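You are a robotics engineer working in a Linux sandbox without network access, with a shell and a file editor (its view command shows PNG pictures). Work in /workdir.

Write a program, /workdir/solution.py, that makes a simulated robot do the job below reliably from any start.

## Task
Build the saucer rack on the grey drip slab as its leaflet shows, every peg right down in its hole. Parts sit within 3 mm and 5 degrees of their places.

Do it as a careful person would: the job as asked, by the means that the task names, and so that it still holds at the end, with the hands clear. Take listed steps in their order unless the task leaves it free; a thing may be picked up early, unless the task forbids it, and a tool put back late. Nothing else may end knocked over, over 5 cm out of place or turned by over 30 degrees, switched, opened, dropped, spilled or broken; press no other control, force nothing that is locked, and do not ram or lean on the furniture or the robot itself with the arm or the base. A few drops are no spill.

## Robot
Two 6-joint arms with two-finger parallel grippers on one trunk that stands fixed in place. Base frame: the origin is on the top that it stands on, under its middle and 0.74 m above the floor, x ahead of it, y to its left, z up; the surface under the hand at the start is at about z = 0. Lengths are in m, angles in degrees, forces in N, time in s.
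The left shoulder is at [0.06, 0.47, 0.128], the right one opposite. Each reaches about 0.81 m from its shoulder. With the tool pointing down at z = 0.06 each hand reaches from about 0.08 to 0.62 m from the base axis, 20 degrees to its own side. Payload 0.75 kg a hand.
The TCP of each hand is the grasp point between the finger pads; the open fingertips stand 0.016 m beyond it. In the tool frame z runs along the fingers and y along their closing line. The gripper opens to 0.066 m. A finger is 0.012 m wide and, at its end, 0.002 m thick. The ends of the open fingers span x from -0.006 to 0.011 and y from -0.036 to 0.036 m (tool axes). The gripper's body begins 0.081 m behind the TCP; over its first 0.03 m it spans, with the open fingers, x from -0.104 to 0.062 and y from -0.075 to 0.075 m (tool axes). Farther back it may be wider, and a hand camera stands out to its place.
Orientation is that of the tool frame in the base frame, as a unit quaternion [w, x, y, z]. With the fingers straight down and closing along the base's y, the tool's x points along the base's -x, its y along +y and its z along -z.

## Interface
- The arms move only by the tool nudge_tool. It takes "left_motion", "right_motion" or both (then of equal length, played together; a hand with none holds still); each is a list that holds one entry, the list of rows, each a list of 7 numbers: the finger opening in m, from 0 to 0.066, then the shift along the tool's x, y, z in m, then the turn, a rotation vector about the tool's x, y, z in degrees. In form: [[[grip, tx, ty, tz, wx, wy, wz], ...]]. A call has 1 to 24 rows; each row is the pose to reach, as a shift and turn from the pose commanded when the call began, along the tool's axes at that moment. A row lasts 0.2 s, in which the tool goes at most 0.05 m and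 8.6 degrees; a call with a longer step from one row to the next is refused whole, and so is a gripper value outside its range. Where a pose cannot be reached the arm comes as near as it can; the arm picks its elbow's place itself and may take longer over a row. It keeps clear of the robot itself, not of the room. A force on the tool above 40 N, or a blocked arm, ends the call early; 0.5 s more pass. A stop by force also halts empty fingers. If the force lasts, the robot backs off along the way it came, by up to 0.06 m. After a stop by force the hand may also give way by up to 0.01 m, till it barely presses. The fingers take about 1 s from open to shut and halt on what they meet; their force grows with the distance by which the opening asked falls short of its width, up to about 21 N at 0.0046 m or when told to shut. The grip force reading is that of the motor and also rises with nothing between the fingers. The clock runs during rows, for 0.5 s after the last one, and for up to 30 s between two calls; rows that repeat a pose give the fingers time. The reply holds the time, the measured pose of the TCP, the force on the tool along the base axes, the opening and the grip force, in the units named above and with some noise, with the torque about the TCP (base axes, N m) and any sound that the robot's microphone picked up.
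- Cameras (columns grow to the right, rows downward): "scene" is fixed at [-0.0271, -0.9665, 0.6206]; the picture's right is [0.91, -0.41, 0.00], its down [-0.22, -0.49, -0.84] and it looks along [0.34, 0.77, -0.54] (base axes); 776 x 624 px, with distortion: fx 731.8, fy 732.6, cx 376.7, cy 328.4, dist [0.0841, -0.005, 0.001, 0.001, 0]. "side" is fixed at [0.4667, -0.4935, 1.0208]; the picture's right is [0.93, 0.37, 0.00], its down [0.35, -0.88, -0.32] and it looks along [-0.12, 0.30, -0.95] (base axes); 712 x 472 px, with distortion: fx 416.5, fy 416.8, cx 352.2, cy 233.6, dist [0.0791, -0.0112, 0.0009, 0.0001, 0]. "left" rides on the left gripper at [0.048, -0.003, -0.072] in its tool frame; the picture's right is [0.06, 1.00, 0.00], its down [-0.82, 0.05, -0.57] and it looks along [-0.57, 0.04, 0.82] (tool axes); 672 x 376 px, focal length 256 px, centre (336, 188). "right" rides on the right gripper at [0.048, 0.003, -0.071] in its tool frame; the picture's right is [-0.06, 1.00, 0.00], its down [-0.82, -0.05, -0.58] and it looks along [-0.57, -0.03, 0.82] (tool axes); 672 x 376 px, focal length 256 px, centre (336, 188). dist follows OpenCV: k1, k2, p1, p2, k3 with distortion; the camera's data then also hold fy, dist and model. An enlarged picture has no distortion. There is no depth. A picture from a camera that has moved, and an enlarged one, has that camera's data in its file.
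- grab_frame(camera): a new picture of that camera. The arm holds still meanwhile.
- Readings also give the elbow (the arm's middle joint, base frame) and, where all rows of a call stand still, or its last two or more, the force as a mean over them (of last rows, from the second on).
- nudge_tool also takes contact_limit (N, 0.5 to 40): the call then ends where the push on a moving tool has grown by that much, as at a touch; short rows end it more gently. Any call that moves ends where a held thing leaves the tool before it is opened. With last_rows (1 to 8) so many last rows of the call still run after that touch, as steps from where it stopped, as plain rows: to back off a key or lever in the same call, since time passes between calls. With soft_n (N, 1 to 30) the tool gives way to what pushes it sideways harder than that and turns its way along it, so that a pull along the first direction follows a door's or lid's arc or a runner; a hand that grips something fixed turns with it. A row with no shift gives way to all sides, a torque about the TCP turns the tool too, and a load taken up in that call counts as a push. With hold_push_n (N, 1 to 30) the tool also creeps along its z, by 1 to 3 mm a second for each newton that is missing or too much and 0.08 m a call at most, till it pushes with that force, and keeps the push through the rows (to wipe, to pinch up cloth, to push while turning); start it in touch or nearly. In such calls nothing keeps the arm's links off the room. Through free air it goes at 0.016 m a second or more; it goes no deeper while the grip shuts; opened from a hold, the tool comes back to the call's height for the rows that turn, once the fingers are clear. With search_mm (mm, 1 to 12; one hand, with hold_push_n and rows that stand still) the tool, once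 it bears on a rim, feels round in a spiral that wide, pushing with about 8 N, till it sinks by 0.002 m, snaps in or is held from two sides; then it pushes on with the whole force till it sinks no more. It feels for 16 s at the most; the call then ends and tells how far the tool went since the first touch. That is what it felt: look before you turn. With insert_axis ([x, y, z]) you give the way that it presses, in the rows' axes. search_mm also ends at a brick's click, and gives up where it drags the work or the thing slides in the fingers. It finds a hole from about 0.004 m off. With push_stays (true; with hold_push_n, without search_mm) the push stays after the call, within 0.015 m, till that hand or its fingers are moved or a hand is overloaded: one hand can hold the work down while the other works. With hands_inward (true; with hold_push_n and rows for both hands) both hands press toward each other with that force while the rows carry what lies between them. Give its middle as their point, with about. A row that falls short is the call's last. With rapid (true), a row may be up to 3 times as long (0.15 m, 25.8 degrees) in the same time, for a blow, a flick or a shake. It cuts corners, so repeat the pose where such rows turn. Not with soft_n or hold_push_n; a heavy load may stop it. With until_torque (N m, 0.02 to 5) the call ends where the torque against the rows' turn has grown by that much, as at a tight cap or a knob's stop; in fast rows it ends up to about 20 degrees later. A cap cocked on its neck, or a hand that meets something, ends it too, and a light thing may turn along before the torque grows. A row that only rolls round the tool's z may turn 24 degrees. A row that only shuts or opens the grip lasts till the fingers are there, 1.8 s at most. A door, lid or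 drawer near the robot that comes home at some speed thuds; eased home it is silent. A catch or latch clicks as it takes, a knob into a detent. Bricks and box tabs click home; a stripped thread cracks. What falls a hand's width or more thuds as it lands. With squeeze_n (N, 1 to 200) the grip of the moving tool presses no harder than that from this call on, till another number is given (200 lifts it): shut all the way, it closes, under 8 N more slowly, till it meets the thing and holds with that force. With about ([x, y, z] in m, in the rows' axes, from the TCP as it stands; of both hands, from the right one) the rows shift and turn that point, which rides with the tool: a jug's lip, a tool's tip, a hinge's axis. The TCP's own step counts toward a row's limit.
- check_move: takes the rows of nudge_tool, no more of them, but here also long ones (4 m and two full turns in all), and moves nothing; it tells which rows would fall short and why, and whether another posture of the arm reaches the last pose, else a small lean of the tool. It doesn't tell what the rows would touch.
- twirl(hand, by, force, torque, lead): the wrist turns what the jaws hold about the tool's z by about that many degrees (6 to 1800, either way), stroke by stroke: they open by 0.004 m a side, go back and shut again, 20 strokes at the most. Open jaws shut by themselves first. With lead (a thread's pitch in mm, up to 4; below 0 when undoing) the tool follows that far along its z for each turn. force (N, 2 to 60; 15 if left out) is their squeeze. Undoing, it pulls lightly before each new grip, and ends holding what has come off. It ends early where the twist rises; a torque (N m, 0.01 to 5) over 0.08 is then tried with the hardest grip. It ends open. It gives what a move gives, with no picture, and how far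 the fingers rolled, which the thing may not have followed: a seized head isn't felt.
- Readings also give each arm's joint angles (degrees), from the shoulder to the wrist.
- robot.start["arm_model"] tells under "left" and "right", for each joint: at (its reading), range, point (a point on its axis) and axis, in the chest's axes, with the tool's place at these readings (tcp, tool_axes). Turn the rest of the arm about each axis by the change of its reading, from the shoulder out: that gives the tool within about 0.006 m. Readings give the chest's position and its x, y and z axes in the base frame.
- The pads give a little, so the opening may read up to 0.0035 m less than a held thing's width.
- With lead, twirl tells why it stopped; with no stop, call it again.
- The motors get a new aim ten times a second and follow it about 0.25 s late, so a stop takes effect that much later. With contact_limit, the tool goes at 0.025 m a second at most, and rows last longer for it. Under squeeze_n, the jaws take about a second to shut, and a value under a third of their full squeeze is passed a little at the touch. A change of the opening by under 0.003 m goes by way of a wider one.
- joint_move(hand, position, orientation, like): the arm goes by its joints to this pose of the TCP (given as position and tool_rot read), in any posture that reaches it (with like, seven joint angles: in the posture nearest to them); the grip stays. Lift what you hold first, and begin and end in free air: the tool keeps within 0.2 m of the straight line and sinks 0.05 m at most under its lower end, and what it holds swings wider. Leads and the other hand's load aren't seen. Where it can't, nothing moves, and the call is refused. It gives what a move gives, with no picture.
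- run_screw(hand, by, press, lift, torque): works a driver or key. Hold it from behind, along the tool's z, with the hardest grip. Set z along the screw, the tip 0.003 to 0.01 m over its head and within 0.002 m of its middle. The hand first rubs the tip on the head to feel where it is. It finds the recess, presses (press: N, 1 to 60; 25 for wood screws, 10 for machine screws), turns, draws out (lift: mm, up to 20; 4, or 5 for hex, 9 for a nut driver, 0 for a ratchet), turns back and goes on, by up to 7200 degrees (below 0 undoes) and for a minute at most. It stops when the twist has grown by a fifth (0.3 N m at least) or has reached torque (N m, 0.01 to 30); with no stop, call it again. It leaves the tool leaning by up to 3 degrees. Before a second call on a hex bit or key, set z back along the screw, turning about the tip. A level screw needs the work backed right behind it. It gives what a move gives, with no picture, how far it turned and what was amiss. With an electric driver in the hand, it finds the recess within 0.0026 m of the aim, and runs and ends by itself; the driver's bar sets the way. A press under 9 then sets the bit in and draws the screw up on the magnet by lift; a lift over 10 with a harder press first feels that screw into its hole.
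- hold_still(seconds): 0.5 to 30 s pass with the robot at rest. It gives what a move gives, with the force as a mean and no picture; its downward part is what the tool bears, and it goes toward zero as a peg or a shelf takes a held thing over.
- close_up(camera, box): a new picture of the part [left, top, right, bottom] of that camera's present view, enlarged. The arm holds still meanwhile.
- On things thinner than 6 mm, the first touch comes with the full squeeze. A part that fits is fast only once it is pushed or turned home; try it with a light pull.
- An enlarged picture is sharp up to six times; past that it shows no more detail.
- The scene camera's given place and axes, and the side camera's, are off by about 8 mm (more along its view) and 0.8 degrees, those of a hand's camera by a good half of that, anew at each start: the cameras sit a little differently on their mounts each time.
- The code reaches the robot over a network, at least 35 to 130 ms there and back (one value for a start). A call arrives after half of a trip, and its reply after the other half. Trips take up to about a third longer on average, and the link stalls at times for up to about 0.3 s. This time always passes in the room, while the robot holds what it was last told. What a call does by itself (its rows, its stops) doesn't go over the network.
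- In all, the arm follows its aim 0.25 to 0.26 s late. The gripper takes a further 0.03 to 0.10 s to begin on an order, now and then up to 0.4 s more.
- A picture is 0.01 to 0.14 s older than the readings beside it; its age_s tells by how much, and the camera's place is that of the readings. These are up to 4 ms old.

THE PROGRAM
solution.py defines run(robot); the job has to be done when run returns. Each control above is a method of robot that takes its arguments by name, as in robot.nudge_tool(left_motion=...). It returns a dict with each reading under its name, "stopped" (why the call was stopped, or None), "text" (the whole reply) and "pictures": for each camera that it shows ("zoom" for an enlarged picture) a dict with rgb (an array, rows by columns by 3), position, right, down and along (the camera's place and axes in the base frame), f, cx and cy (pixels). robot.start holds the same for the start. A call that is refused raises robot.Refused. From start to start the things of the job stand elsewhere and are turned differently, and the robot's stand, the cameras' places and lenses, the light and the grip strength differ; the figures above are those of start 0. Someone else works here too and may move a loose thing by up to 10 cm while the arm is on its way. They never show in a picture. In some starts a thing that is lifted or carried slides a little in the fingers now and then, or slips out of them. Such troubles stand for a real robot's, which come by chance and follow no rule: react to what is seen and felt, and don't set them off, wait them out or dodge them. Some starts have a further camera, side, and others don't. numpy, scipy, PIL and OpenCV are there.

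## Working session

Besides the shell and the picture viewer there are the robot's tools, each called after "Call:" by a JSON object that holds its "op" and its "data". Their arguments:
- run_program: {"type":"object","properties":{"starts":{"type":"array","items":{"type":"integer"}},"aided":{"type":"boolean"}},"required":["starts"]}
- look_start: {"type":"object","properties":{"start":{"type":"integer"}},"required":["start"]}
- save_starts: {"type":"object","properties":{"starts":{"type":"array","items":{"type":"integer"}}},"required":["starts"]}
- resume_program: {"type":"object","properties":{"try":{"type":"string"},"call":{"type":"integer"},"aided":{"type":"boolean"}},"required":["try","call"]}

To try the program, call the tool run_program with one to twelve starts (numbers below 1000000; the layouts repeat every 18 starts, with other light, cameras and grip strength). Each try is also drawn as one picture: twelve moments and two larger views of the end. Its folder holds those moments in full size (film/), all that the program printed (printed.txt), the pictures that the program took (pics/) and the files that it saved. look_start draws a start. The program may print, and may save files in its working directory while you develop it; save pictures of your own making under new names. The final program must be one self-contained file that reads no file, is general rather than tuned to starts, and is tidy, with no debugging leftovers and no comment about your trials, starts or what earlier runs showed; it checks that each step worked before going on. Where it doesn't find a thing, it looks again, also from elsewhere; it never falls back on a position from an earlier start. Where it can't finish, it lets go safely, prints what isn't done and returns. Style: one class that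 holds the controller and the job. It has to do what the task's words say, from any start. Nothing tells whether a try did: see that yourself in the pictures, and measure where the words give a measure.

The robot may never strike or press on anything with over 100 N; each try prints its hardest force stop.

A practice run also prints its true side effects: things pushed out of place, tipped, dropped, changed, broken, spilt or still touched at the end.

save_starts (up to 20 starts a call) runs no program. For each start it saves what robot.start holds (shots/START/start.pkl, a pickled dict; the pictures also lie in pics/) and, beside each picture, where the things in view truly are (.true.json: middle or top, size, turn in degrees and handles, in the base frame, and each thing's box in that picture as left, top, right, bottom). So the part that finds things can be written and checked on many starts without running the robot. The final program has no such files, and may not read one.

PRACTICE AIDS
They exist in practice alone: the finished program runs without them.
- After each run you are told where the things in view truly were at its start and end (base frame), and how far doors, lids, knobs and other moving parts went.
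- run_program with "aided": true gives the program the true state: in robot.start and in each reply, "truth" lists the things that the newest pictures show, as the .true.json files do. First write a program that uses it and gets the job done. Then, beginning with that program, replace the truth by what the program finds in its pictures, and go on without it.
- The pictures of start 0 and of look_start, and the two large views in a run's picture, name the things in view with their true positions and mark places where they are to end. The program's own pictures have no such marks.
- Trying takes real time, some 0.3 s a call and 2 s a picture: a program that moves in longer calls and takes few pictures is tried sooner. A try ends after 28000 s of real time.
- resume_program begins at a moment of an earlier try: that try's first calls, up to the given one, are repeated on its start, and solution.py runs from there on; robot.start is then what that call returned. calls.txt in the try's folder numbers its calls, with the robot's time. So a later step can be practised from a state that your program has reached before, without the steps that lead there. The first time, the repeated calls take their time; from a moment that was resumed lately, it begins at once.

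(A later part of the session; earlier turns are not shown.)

```bash
cd /workdir && cat src/c_see.py src/d_find.py
```

```text
    # ------------------------------------------------------------ seeing

    def calibrate_camera(self, arm):
        """Finds the camera's true place on the hand from the outlines of the open fingers."""
        picture = self.call("grab_frame", camera=arm.name)["pictures"][arm.name]
        arm.white = table_white(picture["rgb"])
        mount, share = fit_mount(make_view(picture, arm.white), arm.given_mount, arm.gap)
        if share > 0.5:
            arm.camera = self.new_frame(arm, mount, spread(0.25, 0.2))

    def take_view(self, arm, box=None):
        """A picture of the hand camera, or an enlarged part of it, with the arm's state at that time."""
        if box is None:
            picture = self.call("grab_frame", camera=arm.name)["pictures"][arm.name]
        else:
            picture = self.call("close_up", camera=arm.name, box=box)["pictures"]["zoom"]
        view = make_view(picture, arm.white)
        view.arm, view.joints = arm, arm.joints
        view.covered = silhouette(view, [apply(inverse(arm.camera.local), finger_points(hull, arm.gap, side))
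                                         for hull in FINGER_HULLS for side in (-1, 1)])
        view.hidden = view.covered
        return view

    def camera_of(self, view):
        return self.tool_at(view.arm, view.joints) @ view.arm.camera.local

    def edge_samples(self, view, part):
        """The samples of a part's edges that this view should show, in the part's frame."""
        camera = self.camera_of(view)
        seen = inverse(camera) @ self.where(part)
        eye = inverse(seen)[:3, 3]
        distance = np.linalg.norm(eye - np.clip(eye, *bounds(part.kind)))
        points, tangents, outward, kinds = outline(part.kind, eye, max(5 * distance / view.focal, 0.5 * MM))
        if part is view.arm.held:
            kinds = in_shadow(apply(part.local, points), kinds)
        local = apply(seen, points)
        pixels, normals = edge_normals(view, local, tangents @ seen[:3, :3].T, outward @ seen[:3, :3].T)
        keep = (local[:, 2] > 20 * MM) & in_sight(view, pixels, view.covered)
        columns = [column[keep] for column in (points, tangents, outward, kinds)]
        if not keep.any():
            return columns
        depth, kinds = local[keep, 2:], kinds[keep]
        beside = [np.c_[(pixels + d * normals - view.centre)[keep] / view.focal, np.ones(keep.sum())] * depth
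                  for d in (-2.5, 4)]
        clear = np.ones(keep.sum(), bool)
        for other in [part] + [other for other in self.parts if other is not part]:
            back = inverse(self.where(other)) @ camera
            inner, outer = (rays @ back[:3, :3].T for rays in beside)
            hit = entry(other.kind, back[:3, 3], outer, 0.3 * MM, wood_only=True)
            if other is part:
                clear &= np.isinf(hit) | (kinds == HOLE)
            else:
                clear &= entry(other.kind, back[:3, 3], inner, 0.3 * MM) > 0.985
                clear &= np.where((kinds == HOLE) | (kinds == SHADED), hit > 0.985, np.isinf(hit))
        return [column[clear] for column in columns]

    def measure(self, view, part, samples, doubt):
        """Matches a part's edges with the picture. doubt is the covariance of its pose as seen.

        Returns the information and its pull on that pose, in the part's axes, and which samples match.
        """
        points, tangents, outward, kinds = samples
        seen = inverse(self.camera_of(view)) @ self.where(part)
        local = apply(seen, points)
        pixels, normals = edge_normals(view, local, tangents @ seen[:3, :3].T, outward @ seen[:3, :3].T)
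        slopes = pixel_slopes(view, local, normals) @ seen[:3, :3]
        slopes = np.c_[slopes, np.cross(points, slopes)]
        floor = np.maximum(2.0, EDGE_WIDTH[kinds] * view.focal / local[:, 2])
        reach = np.clip(3 * np.sqrt(np.abs(((slopes @ doubt) * slopes).sum(1))), floor, 12 * floor)
        offsets, strength = find_edges(view, pixels, normals, kinds, reach)
        offsets = offsets - EDGE_BIAS[kinds]
        weights = strength / (1 + (3 * offsets / reach) ** 2) / (0.25 * floor) ** 2
        slopes = np.c_[slopes, np.ones(len(slopes))]
        information, pull = (slopes.T * weights) @ slopes, (slopes.T * weights) @ offsets
        error = MODEL_ERROR * (1 if SHAPES[part.kind].edge == WOOD else 3)
        softening = np.linalg.inv(np.eye(7) + information * error ** 2)
        matched = (strength > 0) & (np.abs(offsets) < 0.75 * floor)
        return (softening @ information)[:6, :6], (softening @ pull)[:6], matched

    def evidence(self, view, samples, doubt, least):
        """The information in a view about the whole state, and its pull on it.

        doubt sets how far edges are looked for. A part counts if the least share of its edges match.
        """
        information, pull = np.zeros(doubt.shape), np.zeros(len(doubt))
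        camera = self.twists(view.arm.camera)
        for part, own in zip(self.parts, samples):
            if len(own[0]) >= 6:
                slopes = adjoint(inverse(self.where(part))) @ (self.twists(part) - camera)
                weight, tug, matched = self.measure(view, part, own, slopes @ doubt @ slopes.T)
                if matched.mean() >= least:
                    information += slopes.T @ weight @ slopes
                    pull += slopes.T @ tug
        return information, pull

    def absorb(self, views):
        """Updates the whole estimate from one arm's views. Of several, each has a play of its own."""
        arm = views[0].arm
        present, play, size = arm.joints, arm.slot, len(self.covariance)
        self.set_joints(arm, views[0].joints)
        total, posterior = np.zeros(size), self.covariance
        for round_, share in enumerate((1.0, 0.7, 0.4, 0.2, 0.1, 0.0, 0.0)):
            if round_ % 2 == 0:
                samples = [[self.edge_samples(view, part) for part in self.parts] for view in views]
            information, pull = np.zeros((size, size)), np.zeros(size)
            for view, own in zip(views, samples):
                arm.joints, arm.link = view.joints, forward(arm, view.joints + arm.offsets)[0]
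                weight, tug = self.evidence(view, own, posterior + share ** 2 * self.covariance,
                                            0.3 * (round_ > 3))
                if len(views) > 1:
                    lost = weight[:, play] @ np.linalg.inv(np.diag(ARM_PLAY ** -2) + weight[play, play])
                    weight, tug = weight - lost @ weight[play], tug - lost @ tug[play]
                information, pull = information + weight, pull + tug
            posterior = np.linalg.solve(np.eye(size) + self.covariance @ information, self.covariance)
            step = posterior @ (pull + information @ total) - total
            self.amend(step)
            total += step
        self.covariance = (posterior + posterior.T) / 2
        self.set_joints(arm, present)

    def agreement(self, views, part, unseen=1.0):
        """The share of a part's edges that the views show where expected; unseen if it is out of sight."""
        matched, kinds = [], []
        for view in views:
            samples = self.edge_samples(view, part)
            if len(samples[0]) >= 6:
                matched += list(self.measure(view, part, samples, np.zeros((6, 6)))[2])
                kinds += list(samples[3])
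        matched, holes = np.array(matched, bool), np.array(kinds) == HOLE
        return min((matched[group].mean() for group in (holes, ~holes) if group.sum() >= 15), default=unseen)

    def look(self, arm, box=None):
        view = self.take_view(arm, box)
        self.absorb([view])
        return view

    def check_load(self, arm):
        """Measures how the held part sits in the fingers now."""
        part = arm.held
        self.loosen(part, CREEP, pose(PAD))
        view = self.look(arm)
        self.hide_known([view])
        local, gain = find_slip(view, arm.camera.local, part.kind, part.local)
        if gain > 5:
            part.local = local
            self.loosen(part, SLIPPED, pose(PAD))
            self.absorb([view])
        if self.agreement([view], part) < 0.3:
            raise RuntimeError(f"the {part.kind} cannot be made out in the fingers")
        if "peg" in part.kind:
            corners = apply(inverse(arm.camera.local) @ part.local, block(*bounds(part.kind)))
            pixels = np.clip(project(view, corners), 6, view.size - 6)
            self.look(arm, [int(value) for value in (*(pixels.min(0) - 6), *(pixels.max(0) + 6))])
    # ------------------------------------------------------------ finding the parts

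    def hide_known(self, views):
        """Marks the pixels of each view that the fingers or known wooden parts account for."""
        for view in views:
            back = inverse(self.camera_of(view))
            bodies = [apply(back @ self.where(part), piece.points) for part in self.parts
                      if SHAPES[part.kind].edge == WOOD and part is not view.arm.held
                      for piece in part_solids(part.kind)]
            view.hidden = view.covered | silhouette(view, [body for body in bodies if body[:, 2].min() > 0.02])

    def colour_share(self, views, points, colour, least=0.05):
        """For each point, the share of the views with it in sight that show this colour there."""
        shown, seen = np.zeros(points.shape[:-1]), np.zeros(points.shape[:-1])
        for view in views:
            camera = self.camera_of(view)
            local, rays = apply(inverse(camera), points), points - camera[:3, 3]
            pixels = project(view, local)
            steep = -rays[..., 2] / np.linalg.norm(rays, axis=-1)
            weight = (in_sight(view, pixels, view.hidden) & (local[..., 2] > 0.03)) * np.clip(4 * steep - 2, 0, 1)
            if colour not in view.masks:
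                view.masks[colour] = np.float32(colour_mask(view, colour))
            shown += weight * sample(view.masks[colour], pixels)
            seen += weight
        return shown / np.maximum(seen, least)

    def off_cards(self, points):
        """Which points lie clear of the leaflets."""
        free = np.ones(points.shape[:-1], bool)
        for card in self.cards:
            free &= ((points + (0.01, 0, 0)) @ card.planes[:, :3].T + card.planes[:, 3]).max(-1) > 0
        return free

    def find_slab(self, view):
        """Adds the slab and its seats if a view shows it, turned so that its pins are in their places."""
        self.hide_known([view])
        score, place = best_footprint(self.colour_share([view], CELLS + SLAB_TOP * UP, SLATE), "slab")
        patch = np.mgrid[-12:13, -12:13, 19:20].reshape(3, -1).T
        pins = np.array([patch + (x, y, 0) for x, y, *_ in SHAPES["pins"].rods]) * MM
        choices = [place, place @ flat(0, 0, 0, np.pi)]
        wood = [self.colour_share([view], apply(choice, pins), WOOD).mean() for choice in choices]
        if score > 0.6 and max(wood) > max(0.02, 2 * min(wood)):
            self.slab = self.new_part("slab", None, choices[np.argmax(wood)], ON_TABLE * (8, 8, 1, 1, 1, 3))
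            self.new_part("pins", self.slab, np.eye(4), np.zeros(6))
            self.seats = [new_seat(kind, self.slab, local, HANDLING[kind].depth,
                                   place[:3, 1] if "peg" in kind else None) for kind, local in leaflet_steps()]
            self.absorb([view])

    def find_flat(self, views, kind):
        """Adds a part of this kind that rests flat on the table, if the views show one."""
        if "peg" not in kind:
            shares = []
            for height in (2 * MM, min(bounds(kind)[1][2] - 2 * MM, 30 * MM)):
                points = CELLS + height * UP
                share = self.colour_share(views, points, SHAPES[kind].edge)
                if kind == "holder":
                    share += 0.5 * self.colour_share(views, points, WOOD)
                shares.append(share * self.off_cards(points))
            score, place = best_footprint(np.minimum(*shares), kind)
            if score > 0.3:
                self.new_part(kind, None, place, ON_TABLE)

    def holder_seats(self, kind):
        return [new_seat(kind, holder, flat(*hole), 16) for holder in self.known("holder")
                for hole in HOLDER_HOLES if "peg" in kind]

    def find_seated(self, views, kind):
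        """Adds a part of this kind that sits in the holder or in the rack, if the views show one."""
        best = (0.6, None)
        for seat in self.holder_seats(kind) + self.seats:
            if seat.kind == kind and not self.taken(seat):
                core = apply(self.place_of(seat), np.linspace(*HANDLING[kind].core, 12) * MM)
                share = self.colour_share(views, core[None], WOOD, least=1).mean()
                guess = Record(kind=kind, parent=seat.parent, link=np.eye(4), local=seat.local)
                if share > 0.6:
                    best = max(best, (share * self.agreement(views, guess, 0) + 0.3, seat), key=itemgetter(0))
        if best[1]:
            self.new_part(kind, best[1].parent, best[1].local, SEATED)

    def try_pose(self, views, kind, place):
        """Fits a part to the views from a rough pose: how well it agrees then, and its pose."""
        guess = Record(kind=kind, parent=None, link=np.eye(4), local=place)
        for size in (8, 8, 6, 4, 3, 2, 1, 0.5, 0.5):
            doubt = adjoint(pose(np.mean(bounds(kind), 0))) * spread(size, size)
            information, pull = np.linalg.inv(doubt @ doubt.T), np.zeros(6)
            for view in views:
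                samples = self.edge_samples(view, guess)
                if len(samples[0]) >= 6:
                    weight, tug, _ = self.measure(view, guess, samples, doubt @ doubt.T)
                    information, pull = information + weight, pull + tug
            guess.local = guess.local @ from_step(np.linalg.solve(information, pull))
        return self.agreement(views, guess, 0), guess.local

    def can_lie(self, kind, place):
        """Whether a part in this pose would be above the table and inside nothing that is known."""
        body = joined([(np.eye(4), part_solids(kind))])
        middle = apply(place, np.mean(bounds(kind), 0))
        return apply(place, body.points)[:, 2].min() > -3 * MM and nearest(self.room(), middle[None]) > MM

    def find_fallen(self, views, kind):
        """Adds a part of this kind in any pose, where the views agree on wood that nothing explains."""
        if kind != "holder":
            voxels = np.array([CELLS[::2, ::2] + height * UP for height in np.arange(4, 132, 2 * CELL / MM) * MM])
            stray = [(self.colour_share(views, layer, WOOD, least=2) > 0.75) & self.off_cards(layer)
                     for layer in voxels]
            labels = ndimage.label(ndimage.binary_dilation(stray, iterations=2))[0] * np.array(stray)
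            sizes = np.bincount(labels.ravel())[1:]
            fits = [self.try_pose(views, kind, place) for label in np.argsort(-sizes)[:6] if sizes[label] > 15
                    for place in poses_along(voxels[labels == label + 1], kind)]
            score, place = max((fit for fit in fits if self.can_lie(kind, fit[1])), key=itemgetter(0),
                               default=(0, None))
            if score > 0.55:
                self.new_part(kind, None, place, spread(1.5, 1.5))

    def find_cards(self, views):
        """Measures the leaflets that lean behind the parts, so that the hand keeps clear of them."""
        features = []
        for view in views:
            grey = np.clip(200 * view.channels[..., 2], 0, 255).astype(np.uint8)
            keys, codes = cv2.SIFT_create(contrastThreshold=0.02).detectAndCompute(grey, np.uint8(~view.covered))
            if len(keys) > 2:
                camera = self.camera_of(view)
                rays = np.c_[(cv2.KeyPoint_convert(keys) - 0.25 - view.centre) / view.focal, np.ones(len(keys))]
                rays = rays / np.linalg.norm(rays, axis=1, keepdims=True) @ camera[:3, :3].T
                features.append(Record(codes=codes, rays=rays, eye=camera[:3, 3]))
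        points = np.concatenate([np.zeros((0, 3)), *(triangulate(*pair) for pair in combinations(features, 2))])
        points = points[(points[:, 0] > 0.45) & (points[:, 0] < 0.8) & (points[:, 2] > 0.022)]
        points = points[np.argsort(points[:, 1])]
        groups = np.split(points, 1 + np.flatnonzero(np.diff(points[:, 1]) > 0.06))
        cards = [leaning_card(group) for group in groups if len(group) >= 12]
        self.cards = [solid(corners) for corners in cards if corners is not None]

    def review(self, views):
        """Updates the estimate from the views and forgets the parts that they do not bear out."""
        self.absorb(views)
        for part in self.parts:
            if part.kind in COUNTS and self.agreement(views, part) < 0.4:
                self.forget(part)

    def recognise(self, views):
        """Adds the parts that the views show and that the estimate lacks."""
        for view in views:
            if self.slab is None:
                self.find_slab(view)
        if self.slab is None:
            return
        self.review(views)
        if not self.cards:
            self.find_cards(views)
        for finder in (self.find_flat, self.find_seated, self.find_fallen):
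            before = self.missing()
            for kind in before:
                self.hide_known(views)
                finder(views, kind)
            if self.missing() != before:
                self.review(views)
        self.hide_known(views)
        self.bare = np.maximum(self.bare, self.colour_share(views, CELLS, BARE) > 0.5)

    def view_from(self, arm, spots):
        """Views from those of the spots that the hand has room for."""
        views = []
        for x, y, z, yaw, pitch in spots:
            joints = self.leaning_into_reach(arm, pose((x, y, z), pointing_down(yaw * DEG, pitch * DEG)))
            if joints is not None and clearance(self.hand_body(arm), self.tool_at(arm, joints), self.room()) > 0.015:
                self.travel(arm, self.tool_at(arm, joints))
                if arm.camera is None:
                    self.calibrate_camera(arm)
                if arm.camera is not None:
                    views.append(self.take_view(arm))
        return views

    def search(self):
        """Looks over the table for all that is missing, and again from elsewhere if need be."""
        self.set_grip(self.right, OPEN)
        views = []
        for spots in SEARCH:
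            views += self.view_from(self.right, spots)
            self.recognise(views)
            self.unfound = self.missing()
            if not self.unfound:
                break
        if self.slab is None:
            raise LookupError("the drip slab is nowhere to be seen")

    def align(self, views):
        """Roughly calibrates an arm: finds the joint offsets that put the parts' colours in their places."""
        arm, marks = views[0].arm, {}
        for part in self.parts:
            middle = np.mean(bounds(part.kind), 0)
            points = np.concatenate([piece.points[::3] for piece in part_solids(part.kind)])
            marks.setdefault(SHAPES[part.kind].edge, []).extend(apply(self.where(part), 0.9 * points + 0.1 * middle))

        def mismatch(offsets):
            arm.offsets = offsets
            return -sum(self.colour_share(views, np.array([points]), colour, least=1).mean()
                        for colour, points in marks.items())

        arm.offsets = differential_evolution(mismatch, np.outer(JOINT_ERROR, (-2.5, 2.5)), maxiter=25, popsize=10,
                                             seed=0, polish=False).x

    def ready_left(self):
        """Calibrates the left arm on the parts that the right one has found."""
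        self.set_grip(self.left, OPEN)
        views = self.view_from(self.left, LEFT_VIEWS)
        if views:
            self.align(views)
            self.absorb(views)
        if np.median([self.agreement(views, part, 0) for part in self.parts]) < 0.5:
            raise RuntimeError("the left camera does not make out the parts")
```

```bash
cd /workdir && cat src/e_plan.py src/f_job.py
```

```text
    # ------------------------------------------------------------ planning

    def room(self, without=None):
        """All that the hand must keep clear of, as one body."""
        own = [solid(prism(0.02, 0, 0, 0.35, 0.05))]
        for arm in (self.right, self.left):
            x, y, _ = arm.shoulder
            own += [solid(prism(x, y, 0, 0.022, 0.09)), solid(prism(x, y, 0, 0.35, 0.06))]
        return joined([(np.eye(4), own + self.cards)]
                      + [(self.where(part), part_solids(part.kind)) for part in self.parts if part is not without])

    def hand_body(self, arm):
        """The hand and what it holds, as one body in the tool's frame."""
        load = [(arm.held.local, part_solids(arm.held.kind))] if arm.held else []
        return joined([(np.eye(4), hand_solids(round(arm.gap / MM))), *load])

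    def leaning_into_reach(self, arm, tool):
        """The joints for a tool pose, with the tool leant outwards as little as it takes, or None."""
        outward = tool[:3, 3] - arm.shoulder
        axis = np.cross(outward, UP) / np.linalg.norm(outward[:2])
        for lean in np.arange(0, 40, 2) * DEG:
            joints = self.joints_for(arm, pose(tool[:3, 3], turn(lean * axis) @ tool[:3, :3]))
            if joints is not None:
                return joints
        return None

    def column(self, arm, tool, height):
        """Joint positions from a tool pose straight up to a height, or as far as the arm gets."""
        rise, path = max(height - tool[2, 3], 0), []
        for step in np.linspace(0, rise, 1 + int(np.ceil(rise / 0.015))):
            joints = self.leaning_into_reach(arm, shifted(tool, step * UP))
            if joints is None:
                break
            path.append(joints)
        return path

    def crossings(self, arm, first, last):
        """Ways between two joint positions: the direct one, then ones drawn in towards the shoulder."""
        count = 2 + int(row_lengths([first, last], lambda joints: forward(arm, joints)[0])[0])
        middle = self.tool_at(arm, (first + last) / 2)
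        outward = (middle[:3, 3] - arm.shoulder) * (1, 1, 0)
        detours = [self.leaning_into_reach(arm, shifted(middle, (radius / np.linalg.norm(outward) - 1) * outward
                                                        + 0.03 * UP)) for radius in (0.38, 0.28)]
        share = np.linspace(0, 1, 2 * count)[1:, None]
        for via in [(first + last) / 2, *detours]:
            if via is not None:
                yield first + share * (last - first) + 4 * share * (1 - share) * (via - (first + last) / 2)

    def travel(self, arm, goal):
        """Takes the tool up, across and down to a pose, clear of everything that is known."""
        hand, room, start = self.hand_body(arm), self.room(arm.held), self.where(arm)
        ends = [(tool[:2, 3], min(clearance(hand, tool, room), 3 * MM) - MM) for tool in (start, goal)]
        if ends[1][1] < -4 * MM:
            raise RuntimeError(f"the {arm.name} hand has no room at its goal")

        def spare(path):
            worst = 0
            for tool in (self.tool_at(arm, joints) for joints in path):
                wanted = min(15 * MM, *(gap + 0.2 * np.linalg.norm(tool[:2, 3] - at) for at, gap in ends))
                worst = min(worst, clearance(hand, tool, room) - wanted)
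            return worst

        best = (-6 * MM, None)
        for height in max(start[2, 3], goal[2, 3]) + np.arange(0, 0.2, 0.025):
            up, down = self.column(arm, start, height) or [arm.joints], self.column(arm, goal, height)
            if not down:
                break
            for across in self.crossings(arm, up[-1], down[-1]):
                legs = [leg for leg in (up[1:], list(across), down[-2::-1]) if leg]
                margin = spare(across)
                if margin > best[0]:
                    best = max(best, (min(margin, spare(up[1:] + down[1:])), legs), key=lambda pair: pair[0])
                if best[0] == 0:
                    return self.follow(arm, legs)
        if best[1] is None:
            raise RuntimeError(f"the {arm.name} hand has no clear way")
        return self.follow(arm, best[1], 0.6)

    def best_turn(self, arm, kind, places, hold, room, facing=None):
        """Of the poses that a part may have, the one that suits a hold best: its cost and that pose.

        The hand needs room there and on its way straight up.
        """
        options = []
        for place in places:
            tool = place @ hold
            joints = self.joints_for(arm, tool) if tool[2, 2] < -0.3 else None
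            if joints is not None and self.joints_for(arm, shifted(tool, 0.045 * UP)) is not None:
                aside = 0 if facing is None else abs(tool[:3, 1] @ facing)
                strain = max(0, 40 * DEG - joints[2]) + max(0, 30 * DEG - joints[4])
                failed = sum(np.linalg.norm((tool - other)[:2, 3]) < 0.03 and apart(tool, other)[1] < 20 * DEG
                             for other in self.avoided)
                options.append((0.15 * abs(joints[5]) + aside + 3 * strain + 5 * abs(tool[2, 1]) + failed, place))
        hand, best = joined([(np.eye(4), hand_solids(round(opening(kind) / MM)))]), (np.inf, None)
        for cost, place in sorted(options, key=lambda option: option[0]):
            if cost >= best[0]:
                break
            tool, gap = above_floor(place @ hold, place, kind), np.inf
            for lift in (0, 0.015, 0.03, 0.045):
                gap = min(gap, clearance(hand, shifted(tool, lift * UP), room)) if gap > MM else gap
            cost += 4 * max(0, 1 - gap / (6 * MM)) ** 2
            if gap > MM and cost < best[0]:
                best = cost, place
        return best

    def place_of(self, seat):
        return self.where(seat.parent) @ seat.local

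    def plan(self, arm, part, start, seat):
        """The cheapest way for an arm to take a part from a pose to a seat."""
        starts = [start @ twin for twin in twins(part.kind, with_flips=True)]
        goals = [self.place_of(seat) @ twin for twin in twins(part.kind)]
        room, best = self.room(part), Record(cost=np.inf)
        for cost, hold in holds(part.kind):
            if cost >= best.cost:
                break
            pick_cost, place = self.best_turn(arm, part.kind, starts, hold, room)
            if cost + pick_cost < best.cost:
                cost += pick_cost + self.best_turn(arm, part.kind, goals, hold, room, seat.facing)[0]
                if cost < best.cost:
                    best = Record(cost=cost, arm=arm, part=part, seat=seat, hold=hold,
                                  twin=inverse(start) @ place)
        return best

    def resting_places(self, arm, part):
        """Seats where an arm could put a part down for a while: in the holder, else on bare table."""
        spots = []
        for yaw in np.arange(0, 180, 45) * DEG:
            near = beyond_footprint(part.kind, kernel_offsets(part.kind) @ turn(yaw * UP)[:2, :2]) < 0.012
            bare = cv2.filter2D(self.bare, -1, near / near.sum(), borderType=cv2.BORDER_CONSTANT) > 0.9
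            spots += [flat(x, y, 0, yaw) for x, y, _ in CELLS[::15, ::15][bare[::15, ::15]]
                      if 0.1 < x < 0.5 and y > -0.48]
        middle, room = (arm.shoulder + self.right.shoulder) / 2 + (0.25, 0.05, 0), self.room(part)
        spots.sort(key=lambda spot: np.linalg.norm((spot[:3, 3] - middle)[:2]))
        body = joined([(np.eye(4), part_solids(part.kind))])
        free = (spot for spot in spots if clearance(body, shifted(spot, 8 * MM * UP), room) > 10 * MM)
        seats = [seat for seat in self.holder_seats(part.kind) if not self.taken(seat)]
        seats += [new_seat(part.kind, None, spot, 0) for spot in islice(free, 0, 60, 3)]
        return [seat for seat in seats if all(np.linalg.norm((self.place_of(seat) - tool)[:2, 3]) > 0.03
                                              for tool in self.avoided)]

    def relay(self, part, seat, limit):
        """A move to a resting place from where the right hand can fit a part for less than limit."""
        moves = []
        for arm in (self.right, self.left):
            start, room = self.where(part), self.room(part)
            starts = [start @ twin for twin in twins(part.kind, with_flips=True)]
            if all(cost + self.best_turn(arm, part.kind, starts, hold, room)[0] >= limit
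                   for cost, hold in holds(part.kind)):
                continue
            for rest in self.resting_places(arm, part):
                first = self.plan(arm, part, start, rest)
                if first.cost < limit:
                    second = self.plan(self.right, part, self.place_of(rest), seat)
                    moves += [(first.cost + second.cost, first)] * bool(second.cost < limit)
                if len(moves) > 3:
                    break
            if moves:
                return min(moves, key=lambda move: move[0])[1]
        return None
    # ------------------------------------------------------------ picking and placing

    def settle(self, arm, goal, tolerance, points=((0, 0, 0),)):
        """Goes to a pose and corrects until some points on the tool are sideways within a tolerance."""
        for speed in (0.3, 0.1, 0.1, 0.1):
            self.go_straight(arm, goal, speed)
            miss = apply(self.where(arm), points) - apply(goal, points)
            if np.linalg.norm(miss[:, :2], axis=1).max() < tolerance and np.abs(miss[:, 2]).max() < 1.5 * MM:
                break

    def confirm(self, arm, part):
        """Looks at a part, and forgets it if it is not where it should be."""
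        view = self.look(arm)
        for thing in (part.parent, part):
            if thing and thing.kind in COUNTS and self.agreement([view], thing) < 0.35:
                self.forget(thing)
                raise RuntimeError(f"the {thing.kind} is not where it should be")

    def pick(self, arm, part, twin, hold):
        """Grips a part and lifts it clear."""
        def above(height):
            place = self.where(part) @ twin
            return shifted(above_floor(place @ hold, place, part.kind), height * UP)

        top = apply(self.where(part), block(*bounds(part.kind)))[:, 2].max()
        hover = max(top - apply(above(0), PAD)[2] + 0.03, 0.045)
        for other in self.parts:
            self.loosen(other, DRIFT * (other.kind in COUNTS))
        if arm.grip != opening(part.kind):
            self.set_grip(arm, opening(part.kind))
        self.travel(arm, above(hover))
        self.confirm(arm, part)
        self.go_straight(arm, above(hover - 0.015), 0.3)
        self.confirm(arm, part)
        self.settle(arm, above(0), 1.2 * MM)
        self.set_grip(arm, 0.0)
        if not self.holds_it(arm, part):
            self.forget(part)
            raise RuntimeError(f"the fingers have missed the {part.kind}")
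        offset = to_step(pose(-PAD) @ inverse(self.where(arm)) @ self.where(part) @ twin @ hold @ pose(PAD))
        local = pose(PAD) @ from_step(offset * (1, 0, 1, 0, 1, 0)) @ pose(-PAD) @ inverse(hold)
        self.attach(part, arm, local, GRIPPED, pose(PAD))
        arm.held = part
        self.go_straight(arm, shifted(self.where(arm), 0.035 * UP), 0.25)
        self.check_load(arm)

    def mates(self, seat, twin):
        """Where the feet of a part belong, as the parts that are to carry it stand now."""
        feet = apply(self.place_of(seat) @ twin, feet_of(seat.kind))
        for part in self.parts:
            for socket in apply(self.where(part), np.reshape(SOCKETS.get(part.kind, []), (-1, 3))):
                feet[np.linalg.norm(feet - socket, axis=1) < 4 * MM, :2] = socket[:2]
        return feet

    def poised(self, seat, twin, heights, share=0.5):
        """The pose of a part whose feet are at these heights above their mates.

        The point that lies a share of the way from its first foot to its last is centred.
        """
        rotation = (self.place_of(seat) @ twin)[:3, :3]
        targets = self.mates(seat, twin) + np.reshape(heights, (-1, 1)) * UP
        way = targets[-1] - targets[0]
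        rotation = turn(np.cross(rotation[:, 0], way) / max(np.linalg.norm(way), MM)) @ rotation
        origins = targets - feet_of(seat.kind) @ rotation.T
        return pose((1 - share) * origins[0] + share * origins[-1], rotation)

    def insert(self, arm, seat, twin, offset):
        """One attempt to bring the held part down onto its seat. Returns whether it got there."""
        part = arm.held

        def tool(heights, share=0.5):
            place = self.poised(seat, twin, seat.depth + np.multiply(heights, MM), share)
            return shifted(place, np.r_[offset, 0] * MM) @ inverse(part.local)

        def heights_left():
            self.check_load(arm)
            return (apply(self.where(part), feet_of(part.kind)) - self.mates(seat, twin))[:, 2]

        aside = tool(0)[:3, :2] @ HANDLING[part.kind].aside * (MM, MM, 0)
        self.travel(arm, shifted(tool(35), aside * (seat.parent is self.slab)))
        self.check_load(arm)
        self.go_straight(arm, tool(16), 0.3)
        self.check_load(arm)
        for share, before, after in BAR_ENTRY if part.kind == "bar" else LEVEL_ENTRY:
            self.settle(arm, tool(before, share), 0.6 * MM, apply(part.local, feet_of(part.kind)))
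            if seat.depth:
                self.go_straight(arm, tool(after, share), 0.1, free=False)
        if seat.depth and heights_left().mean() > seat.depth - 2.5 * MM:
            return False
        self.go_straight(arm, tool(-seat.depth / MM - 3), 0.2, free=False)
        return heights_left().max() < max(3 * MM, seat.depth / 3)

    def place(self, arm, seat):
        """Sets the held part down on a seat, presses it home and lets go."""
        part, goal = arm.held, self.place_of(seat)
        for offset in OFFSETS:
            place = self.best_turn(arm, part.kind, [goal @ twin for twin in twins(part.kind)],
                                   inverse(part.local), self.room(part), seat.facing)[1]
            if place is None:
                raise RuntimeError(f"there is no room to set the {part.kind} down")
            twin = inverse(goal) @ place
            if self.insert(arm, seat, twin, offset):
                break
            print(f"The {part.kind} has not gone in; trying again.")
            self.go_straight(arm, shifted(self.where(arm), (seat.depth + 0.02) * UP), 0.25)
            self.check_load(arm)
        else:
            raise RuntimeError(f"the {part.kind} does not go into its place")
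        self.set_grip(arm, opening(part.kind))
        local = inverse(self.where(seat.parent)) @ self.poised(seat, twin, 0)
        self.attach(part, seat.parent, local, SEATED if seat.depth else spread(1.5, 1.5))
        arm.held = None
        self.go_straight(arm, shifted(self.where(arm), 0.045 * UP), 0.4)
        self.confirm(arm, part)

    def put_aside(self, arm):
        """Puts the held part down on the first resting place that its grip allows."""
        part, room = arm.held, self.room(arm.held)
        for seat in self.resting_places(arm, part):
            places = [self.place_of(seat) @ twin for twin in twins(part.kind)]
            if self.best_turn(arm, part.kind, places, inverse(part.local), room)[1] is not None:
                return self.place(arm, seat)
        raise RuntimeError(f"there is nowhere to put the {part.kind} down")

    def recover(self, arm):
        """After a setback: notes a part that has left the fingers, frees the hand and lifts it."""
        self.take_reading(arm, self.call("hold_still", seconds=1.0))
        if arm.held and not self.holds_it(arm, arm.held):
            self.forget(arm.held)
            arm.held = None
        else:
            self.avoided.append(self.where(arm))
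        if not (arm.held or arm.grip):
            self.set_grip(arm, min(arm.gap + 0.012, OPEN))
        way_up = self.column(arm, self.where(arm), min(self.where(arm)[2, 3] + 0.05, 0.2))
        if len(way_up) > 1:
            self.follow(arm, [way_up[1:]], 0.3)

    def park(self, arm):
        """Takes a hand back to its own side, unless it is there."""
        rest = pose((0.3, 0.85 * arm.shoulder[1], 0.27), pointing_down(0))
        if arm.joints[2] < LEAST_BEND + 10 * DEG and self.where(arm)[2, 3] > 0.19:
            self.unfold(arm, rest)
        elif abs(self.where(arm)[1, 3]) < 0.35 or self.where(arm)[2, 3] < 0.2:
            self.travel(arm, rest)

    # ------------------------------------------------------------ the job

    def sits_in(self, part, seat):
        """Whether a part is right down in a seat."""
        for twin in twins(seat.kind, with_flips=True) if part.kind == seat.kind else []:
            offset = inverse(self.place_of(seat)) @ self.where(part) @ twin
            miss = apply(offset, feet_of(part.kind)) - feet_of(part.kind)
            if np.abs(miss[:, :2]).max() < 3 * MM and miss[:, 2].max() < 2 * MM and lean_of(offset) < 5 * DEG:
                return part.parent is None or part.parent is seat.parent
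        return False

    def taken(self, seat):
        """Whether any part has its foot in a seat."""
        return any(np.linalg.norm((self.where(part) - self.place_of(seat))[:3, 3]) < 8 * MM
                   for part in self.parts if part.kind in HANDLING)

    def empty_seats(self):
        return [seat for seat in self.seats if not any(self.sits_in(part, seat) for part in self.parts)]

    def spares(self, kind):
        """The parts of a kind that sit in no seat of the rack and carry nothing."""
        feet = np.concatenate([np.zeros((0, 3))] + [apply(self.where(part), feet_of(part.kind))
                                                    for part in self.parts if part.kind in HANDLING])
        return [part for part in self.known(kind) if not any(self.sits_in(part, seat) for seat in self.seats)
                and all(np.linalg.norm(feet - apply(self.where(part), socket), axis=1).min() > 4 * MM
                        for socket in SOCKETS.get(kind, []))]

    def fill(self, seat):
        """Takes the handiest part to a seat, or first to a place from where that is easier."""
        parts = self.spares(seat.kind)
        moves = [self.plan(self.right, part, self.where(part), seat) for part in parts]
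        move = min(moves, key=lambda move: move.cost, default=Record(cost=np.inf))
        if move.cost > AWKWARD:
            relays = (self.relay(part, seat, move.cost - 1) for part in parts)
            move = next(filter(None, relays), move)
        if move.cost == np.inf:
            raise LookupError(f"no {seat.kind} is within reach")
        if move.arm is self.left:
            self.park(self.right)
            self.ready_left()
        self.pick(move.arm, move.part, move.twin, move.hold)
        self.place(move.arm, move.seat)

    def inspect(self):
        """Measures the height of every part in the finished rack anew."""
        self.set_grip(self.right, OPEN)
        x, y, _ = self.where(self.slab)[:3, 3]
        views = self.view_from(self.right, [(x + dx, y + dy, *rest) for dx, dy, *rest in INSPECTION])
        for part in self.parts:
            self.loosen(part, spread((0, 0, 1), (0.3, 0.3, 0)) * (part.kind in HANDLING))
        self.review(views)

    def advance(self):
        """Takes the next step. Returns whether the rack is finished."""
        for arm in (self.left, self.right):
            if arm.held:
                self.put_aside(arm)
        self.park(self.left)
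        empty = self.empty_seats()
        if self.missing() not in ([], self.unfound) or (empty and not self.spares(empty[0].kind)):
            self.search()
            empty = self.empty_seats()
        if empty:
            self.fill(empty[0])
            return False
        self.inspect()
        return not self.empty_seats()

    def let_go(self, arm):
        """Ends with a hand empty and clear of the rack."""
        with suppress(RuntimeError):
            if arm.held:
                self.put_aside(arm)
        with suppress(RuntimeError):
            if arm.held:
                self.set_grip(arm, opening(arm.held.kind))
                self.forget(arm.held)
                arm.held = None
            self.park(arm)

    def run(self):
        for _ in range(MOST_STEPS):
            try:
                if self.advance():
                    break
            except LookupError as reason:
                print(f"Giving up: {reason}.")
                break
            except RuntimeError as setback:
                print(f"Setback: {setback}.")
                for arm in (self.left, self.right):
                    with suppress(RuntimeError):
                        self.recover(arm)
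        for arm in (self.left, self.right):
            self.let_go(arm)
        left_out = [seat.kind for seat in self.empty_seats()] if self.seats else ["every part"]
        print("Not in place: " + ", ".join(left_out) + "." if left_out else "The rack is built.")


def run(robot):
    RackBuilder(robot).run()
```

```bash
cd /workdir && cat dev/full.py dev/rec.py dev/off.py dev/conv1.py dev/ed.py build.py dev/mont.py
```

```text
import sys, builtins


def install(b, R):
    """logs the steps of a try to trace.txt and draws overlays"""
    out = open("trace.txt", "w"); U = spread(1, 1); t0 = time.time(); G = globals()
    def say(*a):
        print(f"{R.t:6.1f} c{len(R.log):<4}", *a, file=out, flush=True)
    b.say = say
    def tell(*a):
        say('PRINT', *a)
        if a[0][:3] in ('The', 'Not', 'Giv') and 'again' not in a[0]: sys.stdout.write(a[0][:200] + chr(10))
    G['print'] = lambda *a, **k: builtins.print(*a, **k) if k else tell(*a)
    def fmt(v): return "[" + " ".join(f"{x:.1f}" for x in np.ravel(v)) + "]"
    def name(p): return "None" if p is None else f"{getattr(p, 'kind', 'arm')}#{[q is p for q in b.frames].index(True)}"
    def wrap(name, before=None, after=None):
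        f = getattr(b, name)
        def g(*a, **k):
            if before: before(*a, **k)
            try: r = f(*a, **k)
            except (RuntimeError, LookupError) as e:
                if not getattr(e, "told", 0): say("  !!", name, e); e.told = 1
                if type(e) not in (RuntimeError, LookupError): say(traceback.format_exc())
                raise
            if after: after(r, *a, **k)
            return r
        setattr(b, name, g)
    def moved(r, arm, goal, speed=0, free=True, **k):
        e = b.where(arm)[:3, 3] - goal[:3, 3]; rot = Rotation.from_matrix(b.where(arm)[:3, :3] @ goal[:3, :3].T).as_rotvec()
        say("    go" if free else "    PUSH", f"z{goal[2,3]*1e3:.0f}", "err", fmt(e / MM), fmt(rot / DEG), "F", fmt(r[arm.name + "_wrist_force"]), f"gap {arm.gap*1e3:.1f}")
    wrap("go_straight", after=moved)
    wrap("travel", after=lambda r, arm, goal, *a, **k: say("    travel", arm.name, fmt(goal[:3, 3] / MM), "err", fmt((b.where(arm) - goal)[:3, 3] / MM), f"gap {arm.gap*1e3:.1f}"))
    wrap("set_grip", after=lambda r, arm, o: say("    grip", o, f"gap {arm.gap*1e3:.1f}", r[arm.name + "_finger_force"]))
    wrap("pick", before=lambda arm, part, twin, hold: say("PICK", arm.name, name(part), fmt(b.where(part)[:3, 3] / MM), "pitch", round(np.arcsin(hold[0, 2]) / DEG), fmt(apply(hold, PAD) / MM), "yaw", round(heading(twin) / DEG), f"real {time.time()-t0:.0f}"))
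    wrap("place", before=lambda arm, seat: say("PLACE", arm.name, seat.kind, name(seat.parent), fmt(b.place_of(seat)[:3, 3] / MM)))
    wrap("insert", after=lambda r, arm, seat, twin, offset: say("  insert", r, offset, "feet", fmt((apply(b.where(arm.held), feet_of(seat.kind)) - b.mates(seat, twin)) / MM)))
    wrap("plan", after=lambda r, arm, part, start, seat: say("  plan", arm.name, name(part), name(seat.parent), f"{r.cost:.2f}"))
    wrap("forget", before=lambda p: say("  FORGET", name(p), fmt(b.where(p)[:3, 3] / MM)))
    wrap("new_part", after=lambda r, *a: say("  NEW", name(r), "in", name(r.parent), fmt(to_step(b.where(r)) / U)))
    wrap("try_pose", after=lambda r, views, kind, place: say("   try", kind, f"{r[0]:.2f}", fmt(to_step(r[1]) / U)))
    for n in ("search", "inspect", "recover", "ready_left", "put_aside", "relay", "let_go"):
        wrap(n, before=lambda *a, n=n: say(n.upper(), f"real {time.time()-t0:.0f}"))
    slip = G["find_slip"]
    def logged(view, mount, kind, local):
        r = slip(view, mount, kind, local)
        say(f"     slip gain {r[1]:.1f}", fmt(to_step(pose(-PAD) @ r[0] @ inverse(local) @ pose(PAD)) / U), "JUMP" * bool(r[1] > 5))
        return r
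    G["find_slip"] = logged
    count = [0]; before = {}
    def taken(view, arm, box=None, scale=1.0):
        count[0] += 1; view.number, view.zoom, view.scale = count[0], box, scale
        view.png = list(R.log[-1][2]["pictures"].values())[0]["rgb"]; view.truth = R.log[-1][2].get("truth")
    wrap("take_view", after=taken)
    def pre(views):
        before.clear(); before.update({(id(v), id(p)): inverse(b.camera_of(v)) @ b.where(p) for p in b.parts for v in views})
    def looked(r, views):
        for view in views: draw(view)
    def draw(view):
        arm, txt = view.arm, []
        rgb = cv2.imdecode(view.png, 1)
        im = cv2.resize(np.clip(255 * (0.85 * rgb[..., ::-1] / arm.white.mean()) ** 0.8, 0, 255).astype(np.uint8), None, fx=1.5, fy=1.5, interpolation=cv2.INTER_CUBIC)
        for p in b.parts:
            s = b.edge_samples(view, p)
            if len(s[0]) < 6: continue
            seen = inverse(b.camera_of(view)) @ b.where(p)
            ok = b.measure(view, p, s, np.zeros((6, 6)))[2]
            for q, good in zip(project(view, apply(seen, s[0])), ok):
                cv2.circle(im, tuple(int(round(v)) for v in (q + 0.5) * 1.5 / view.scale - 0.5), 1, (0, 255, 0) if good else (0, 0, 255), -1)
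            d = to_step(inverse(before[id(view), id(p)]) @ seen) / U
            if p is arm.held: txt.insert(0, f"HELD {ok.mean():.2f}/{len(ok)} d{fmt(d)} sd{fmt(np.sqrt(np.diag(b.covariance)[p.slot]) / U)}")
            elif (ok.mean() < 0.5 and len(ok) > 14) or np.abs(d[:3]).max() > 1.5: txt.append(f"{name(p)} {ok.mean():.2f}/{len(ok)} d{fmt(d[:3])}")
        say(f"    look{view.number}", "zoom" if view.zoom else "", "; ".join(txt))
        cv2.imwrite(f"look{view.number:03d}.jpg", im)
    wrap("absorb", before=pre, after=looked)


def run(robot):
    R = Recorder(robot); b = RackBuilder(R); install(b, R)
    try:
        b.run()
    except Exception:
        b.say(traceback.format_exc()); builtins.print(traceback.format_exc()[-300:])
    for k, p in enumerate(b.parts):
        b.say("end", k, p.kind, (to_step(inverse(b.where(b.slab)) @ b.where(p)) / spread(1, 1)).round(1))
    b.say("offsets", b.right.offsets / DEG, "band", b.right.band / DEG)
    R.dump()
import pickle, time, traceback
np.set_printoptions(precision=2, suppress=True, linewidth=200)


class Recorder:
    def __init__(s, robot):
        s.r, s.start, s.log, s.Refused = robot, robot.start, [], robot.Refused
        s.t = 0.0

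    def __getattr__(s, name):
        def call(**kw):
            reply = getattr(s.r, name)(**kw)
            r = dict(reply)
            r["pictures"] = {k: {**p, "rgb": cv2.imencode(".png", p["rgb"])[1]} for k, p in reply.get("pictures", {}).items()}
            s.log.append((name, kw, r))
            s.t = reply.get("time_s", s.t)
            return reply
        return call

    def dump(s, extra=None):
        pickle.dump(dict(start=s.start, log=s.log, extra=extra), open("log.pkl", "wb"))
import sys; sys.path.insert(0,'/workdir')
import pickle, numpy as np, cv2, time, json, glob
from core import *
np.set_printoptions(precision=2,suppress=True,linewidth=220)
def load(run):
    L=pickle.load(open(f'/workdir/runs/{run}/log.pkl','rb'))
    for n,kw,r in L['log']:
        for p in r.get('pictures',{}).values(): p['rgb']=cv2.imdecode(p['rgb'],1)
    return L
class Feed:
    """hands out recorded pictures"""
    def __init__(s,L): s.start=L['start']; s.pics=[r for n,kw,r in L['log'] if n in('grab_frame','close_up')]; s.k=0
    def grab_frame(s,**kw): s.k+=1; return s.pics[s.k-1]
    close_up=grab_frame
def truth(n):
    d={}
    for f in glob.glob(f'/workdir/shots/{n%18}/pics/*.true.json'):
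        for t in json.load(open(f))['things']: d[t['name'],tuple(t['centre'])]=t
    return list(d.values())
def overlay(b,view,rgb,scale=2):
    im=cv2.resize(rgb[...,::-1],None,fx=scale,fy=scale,interpolation=cv2.INTER_CUBIC)
    im=np.clip(im*(200/np.percentile(im,90)),0,255).astype(np.uint8)
    for p in b.parts:
        s=b.edge_samples(view,p)
        if not len(s[0]): continue
        px=project(view,apply(inverse(b.camera_of(view))@b.where(p),s[0]))
        m=b.measure(view,p,s,np.zeros((6,6)))[2]
        for q,ok in zip(px,m): cv2.circle(im,tuple(int(round(v)) for v in (q+0.5)*scale-0.5),1,(0,255,0) if ok else (0,0,255),-1)
    return im
class Snaps:
    def __init__(s,run):
        s.L=load(run); s.snaps=pickle.load(open(f'/workdir/runs/{run}/snaps.pkl','rb'))
    def get(s,n):
        """the builder before look n (from 1), its arm and the reply"""
        k,st=s.snaps[n-1]; b=RackBuilder.__new__(RackBuilder); vars(b).update(pickle.loads(st))
        name,kw,r=s.L['log'][k]
        b.robot=Record(grab_frame=lambda **kw:r,close_up=lambda **kw:r)
        arm=getattr(b,kw['camera'])
        return b,arm,kw.get('box'),list(r['pictures'].values())[0]
"""how well the left arm's calibration converges from wrong offsets"""
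from off import *
import copy
L=load('009_start33'); b=RackBuilder(Record(start=L['start'],Refused=KeyError)); views=[]; lv=[]
for k,(name,kw,r) in enumerate(L['log'][:62]):
    if name=='nudge_tool': a=b.right if 'right_motion' in kw else b.left; b.take_reading(a,r)
    elif name=='grab_frame':
        b.robot.grab_frame=lambda **k:r
        if a.camera is None: b.calibrate_camera(a); continue
        if a is b.right and k<25: views.append(b.take_view(a))
        if a is b.left and k>55: lv.append(b.take_view(a))
    if k==24: b.recognise(views)
p=b.known('rail')[0]; b.attach(p,b.slab,b.seats[0].local,SEATED)
b.robot=None; rng=np.random.default_rng(1)
for t in range(6):
    c,v=copy.deepcopy((b,lv)); 
    off=0 if t==0 else rng.normal(size=6)*np.array([1,1,1,3,3,3])*DEG
    [setattr(w,'joints',w.joints+off) for w in v]; off=off+0*c.left.offsets
    t0=time.time(); c.align(v); al=(c.left.offsets+off)/DEG; t0=time.time()-t0; c.absorb(v)
    if t==0: true=c.left.offsets.copy()
    print(round(t0,1),al,'->',(c.left.offsets+off)/DEG,[round(float(c.agreement(v,q,0)),2) for q in c.parts])
def sub(f,a,b):
    s=open('/workdir/'+f).read(); assert s.count(a)>=1,(f,a); open('/workdir/'+f,'w').write(s.replace(a,b))
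def cut(f,a,b):
    s=open('/workdir/'+f).read(); i=s.index(a); return s[i:s.index(b,i)] if b else s[i:]
def swap(f,a,b,new): sub(f,cut(f,a,b),new)
A,B,C,D,E,F=['src/'+n for n in ('a_base.py','b_class.py','c_see.py','d_find.py','e_plan.py','f_job.py')]; H='dev/full.py'
import glob,sys
src=[open(f).read().rstrip('\n') for f in sorted(glob.glob('/workdir/src/*.py'))]
out=''
for s in src: out+=s+('\n\n' if False else '\n') if not out else ('\n' if s.startswith('    ') else '\n\n')+s+'\n'
open('/workdir/core.py','w').write(out)
for f in sys.argv[1:]: out+='\n\n'+open('/workdir/'+f).read()
open('/workdir/solution.py','w').write(out)
print(len(out.split('\n')),'lines')
import sys,cv2,numpy as np
run=sys.argv[1]; ids=[int(a) for a in sys.argv[2:]]
ims=[]
for i in ids:
    im=cv2.imread(f'/workdir/runs/{run}/look{i:03d}.jpg'); cv2.putText(im,str(i),(10,30),0,1,(255,0,255),2); ims.append(im)
if len(ims)%2: ims.append(ims[0]*0)
m=np.vstack([np.hstack(ims[k:k+2]) for k in range(0,len(ims),2)])
cv2.imwrite('/tmp/m.png',m)
```

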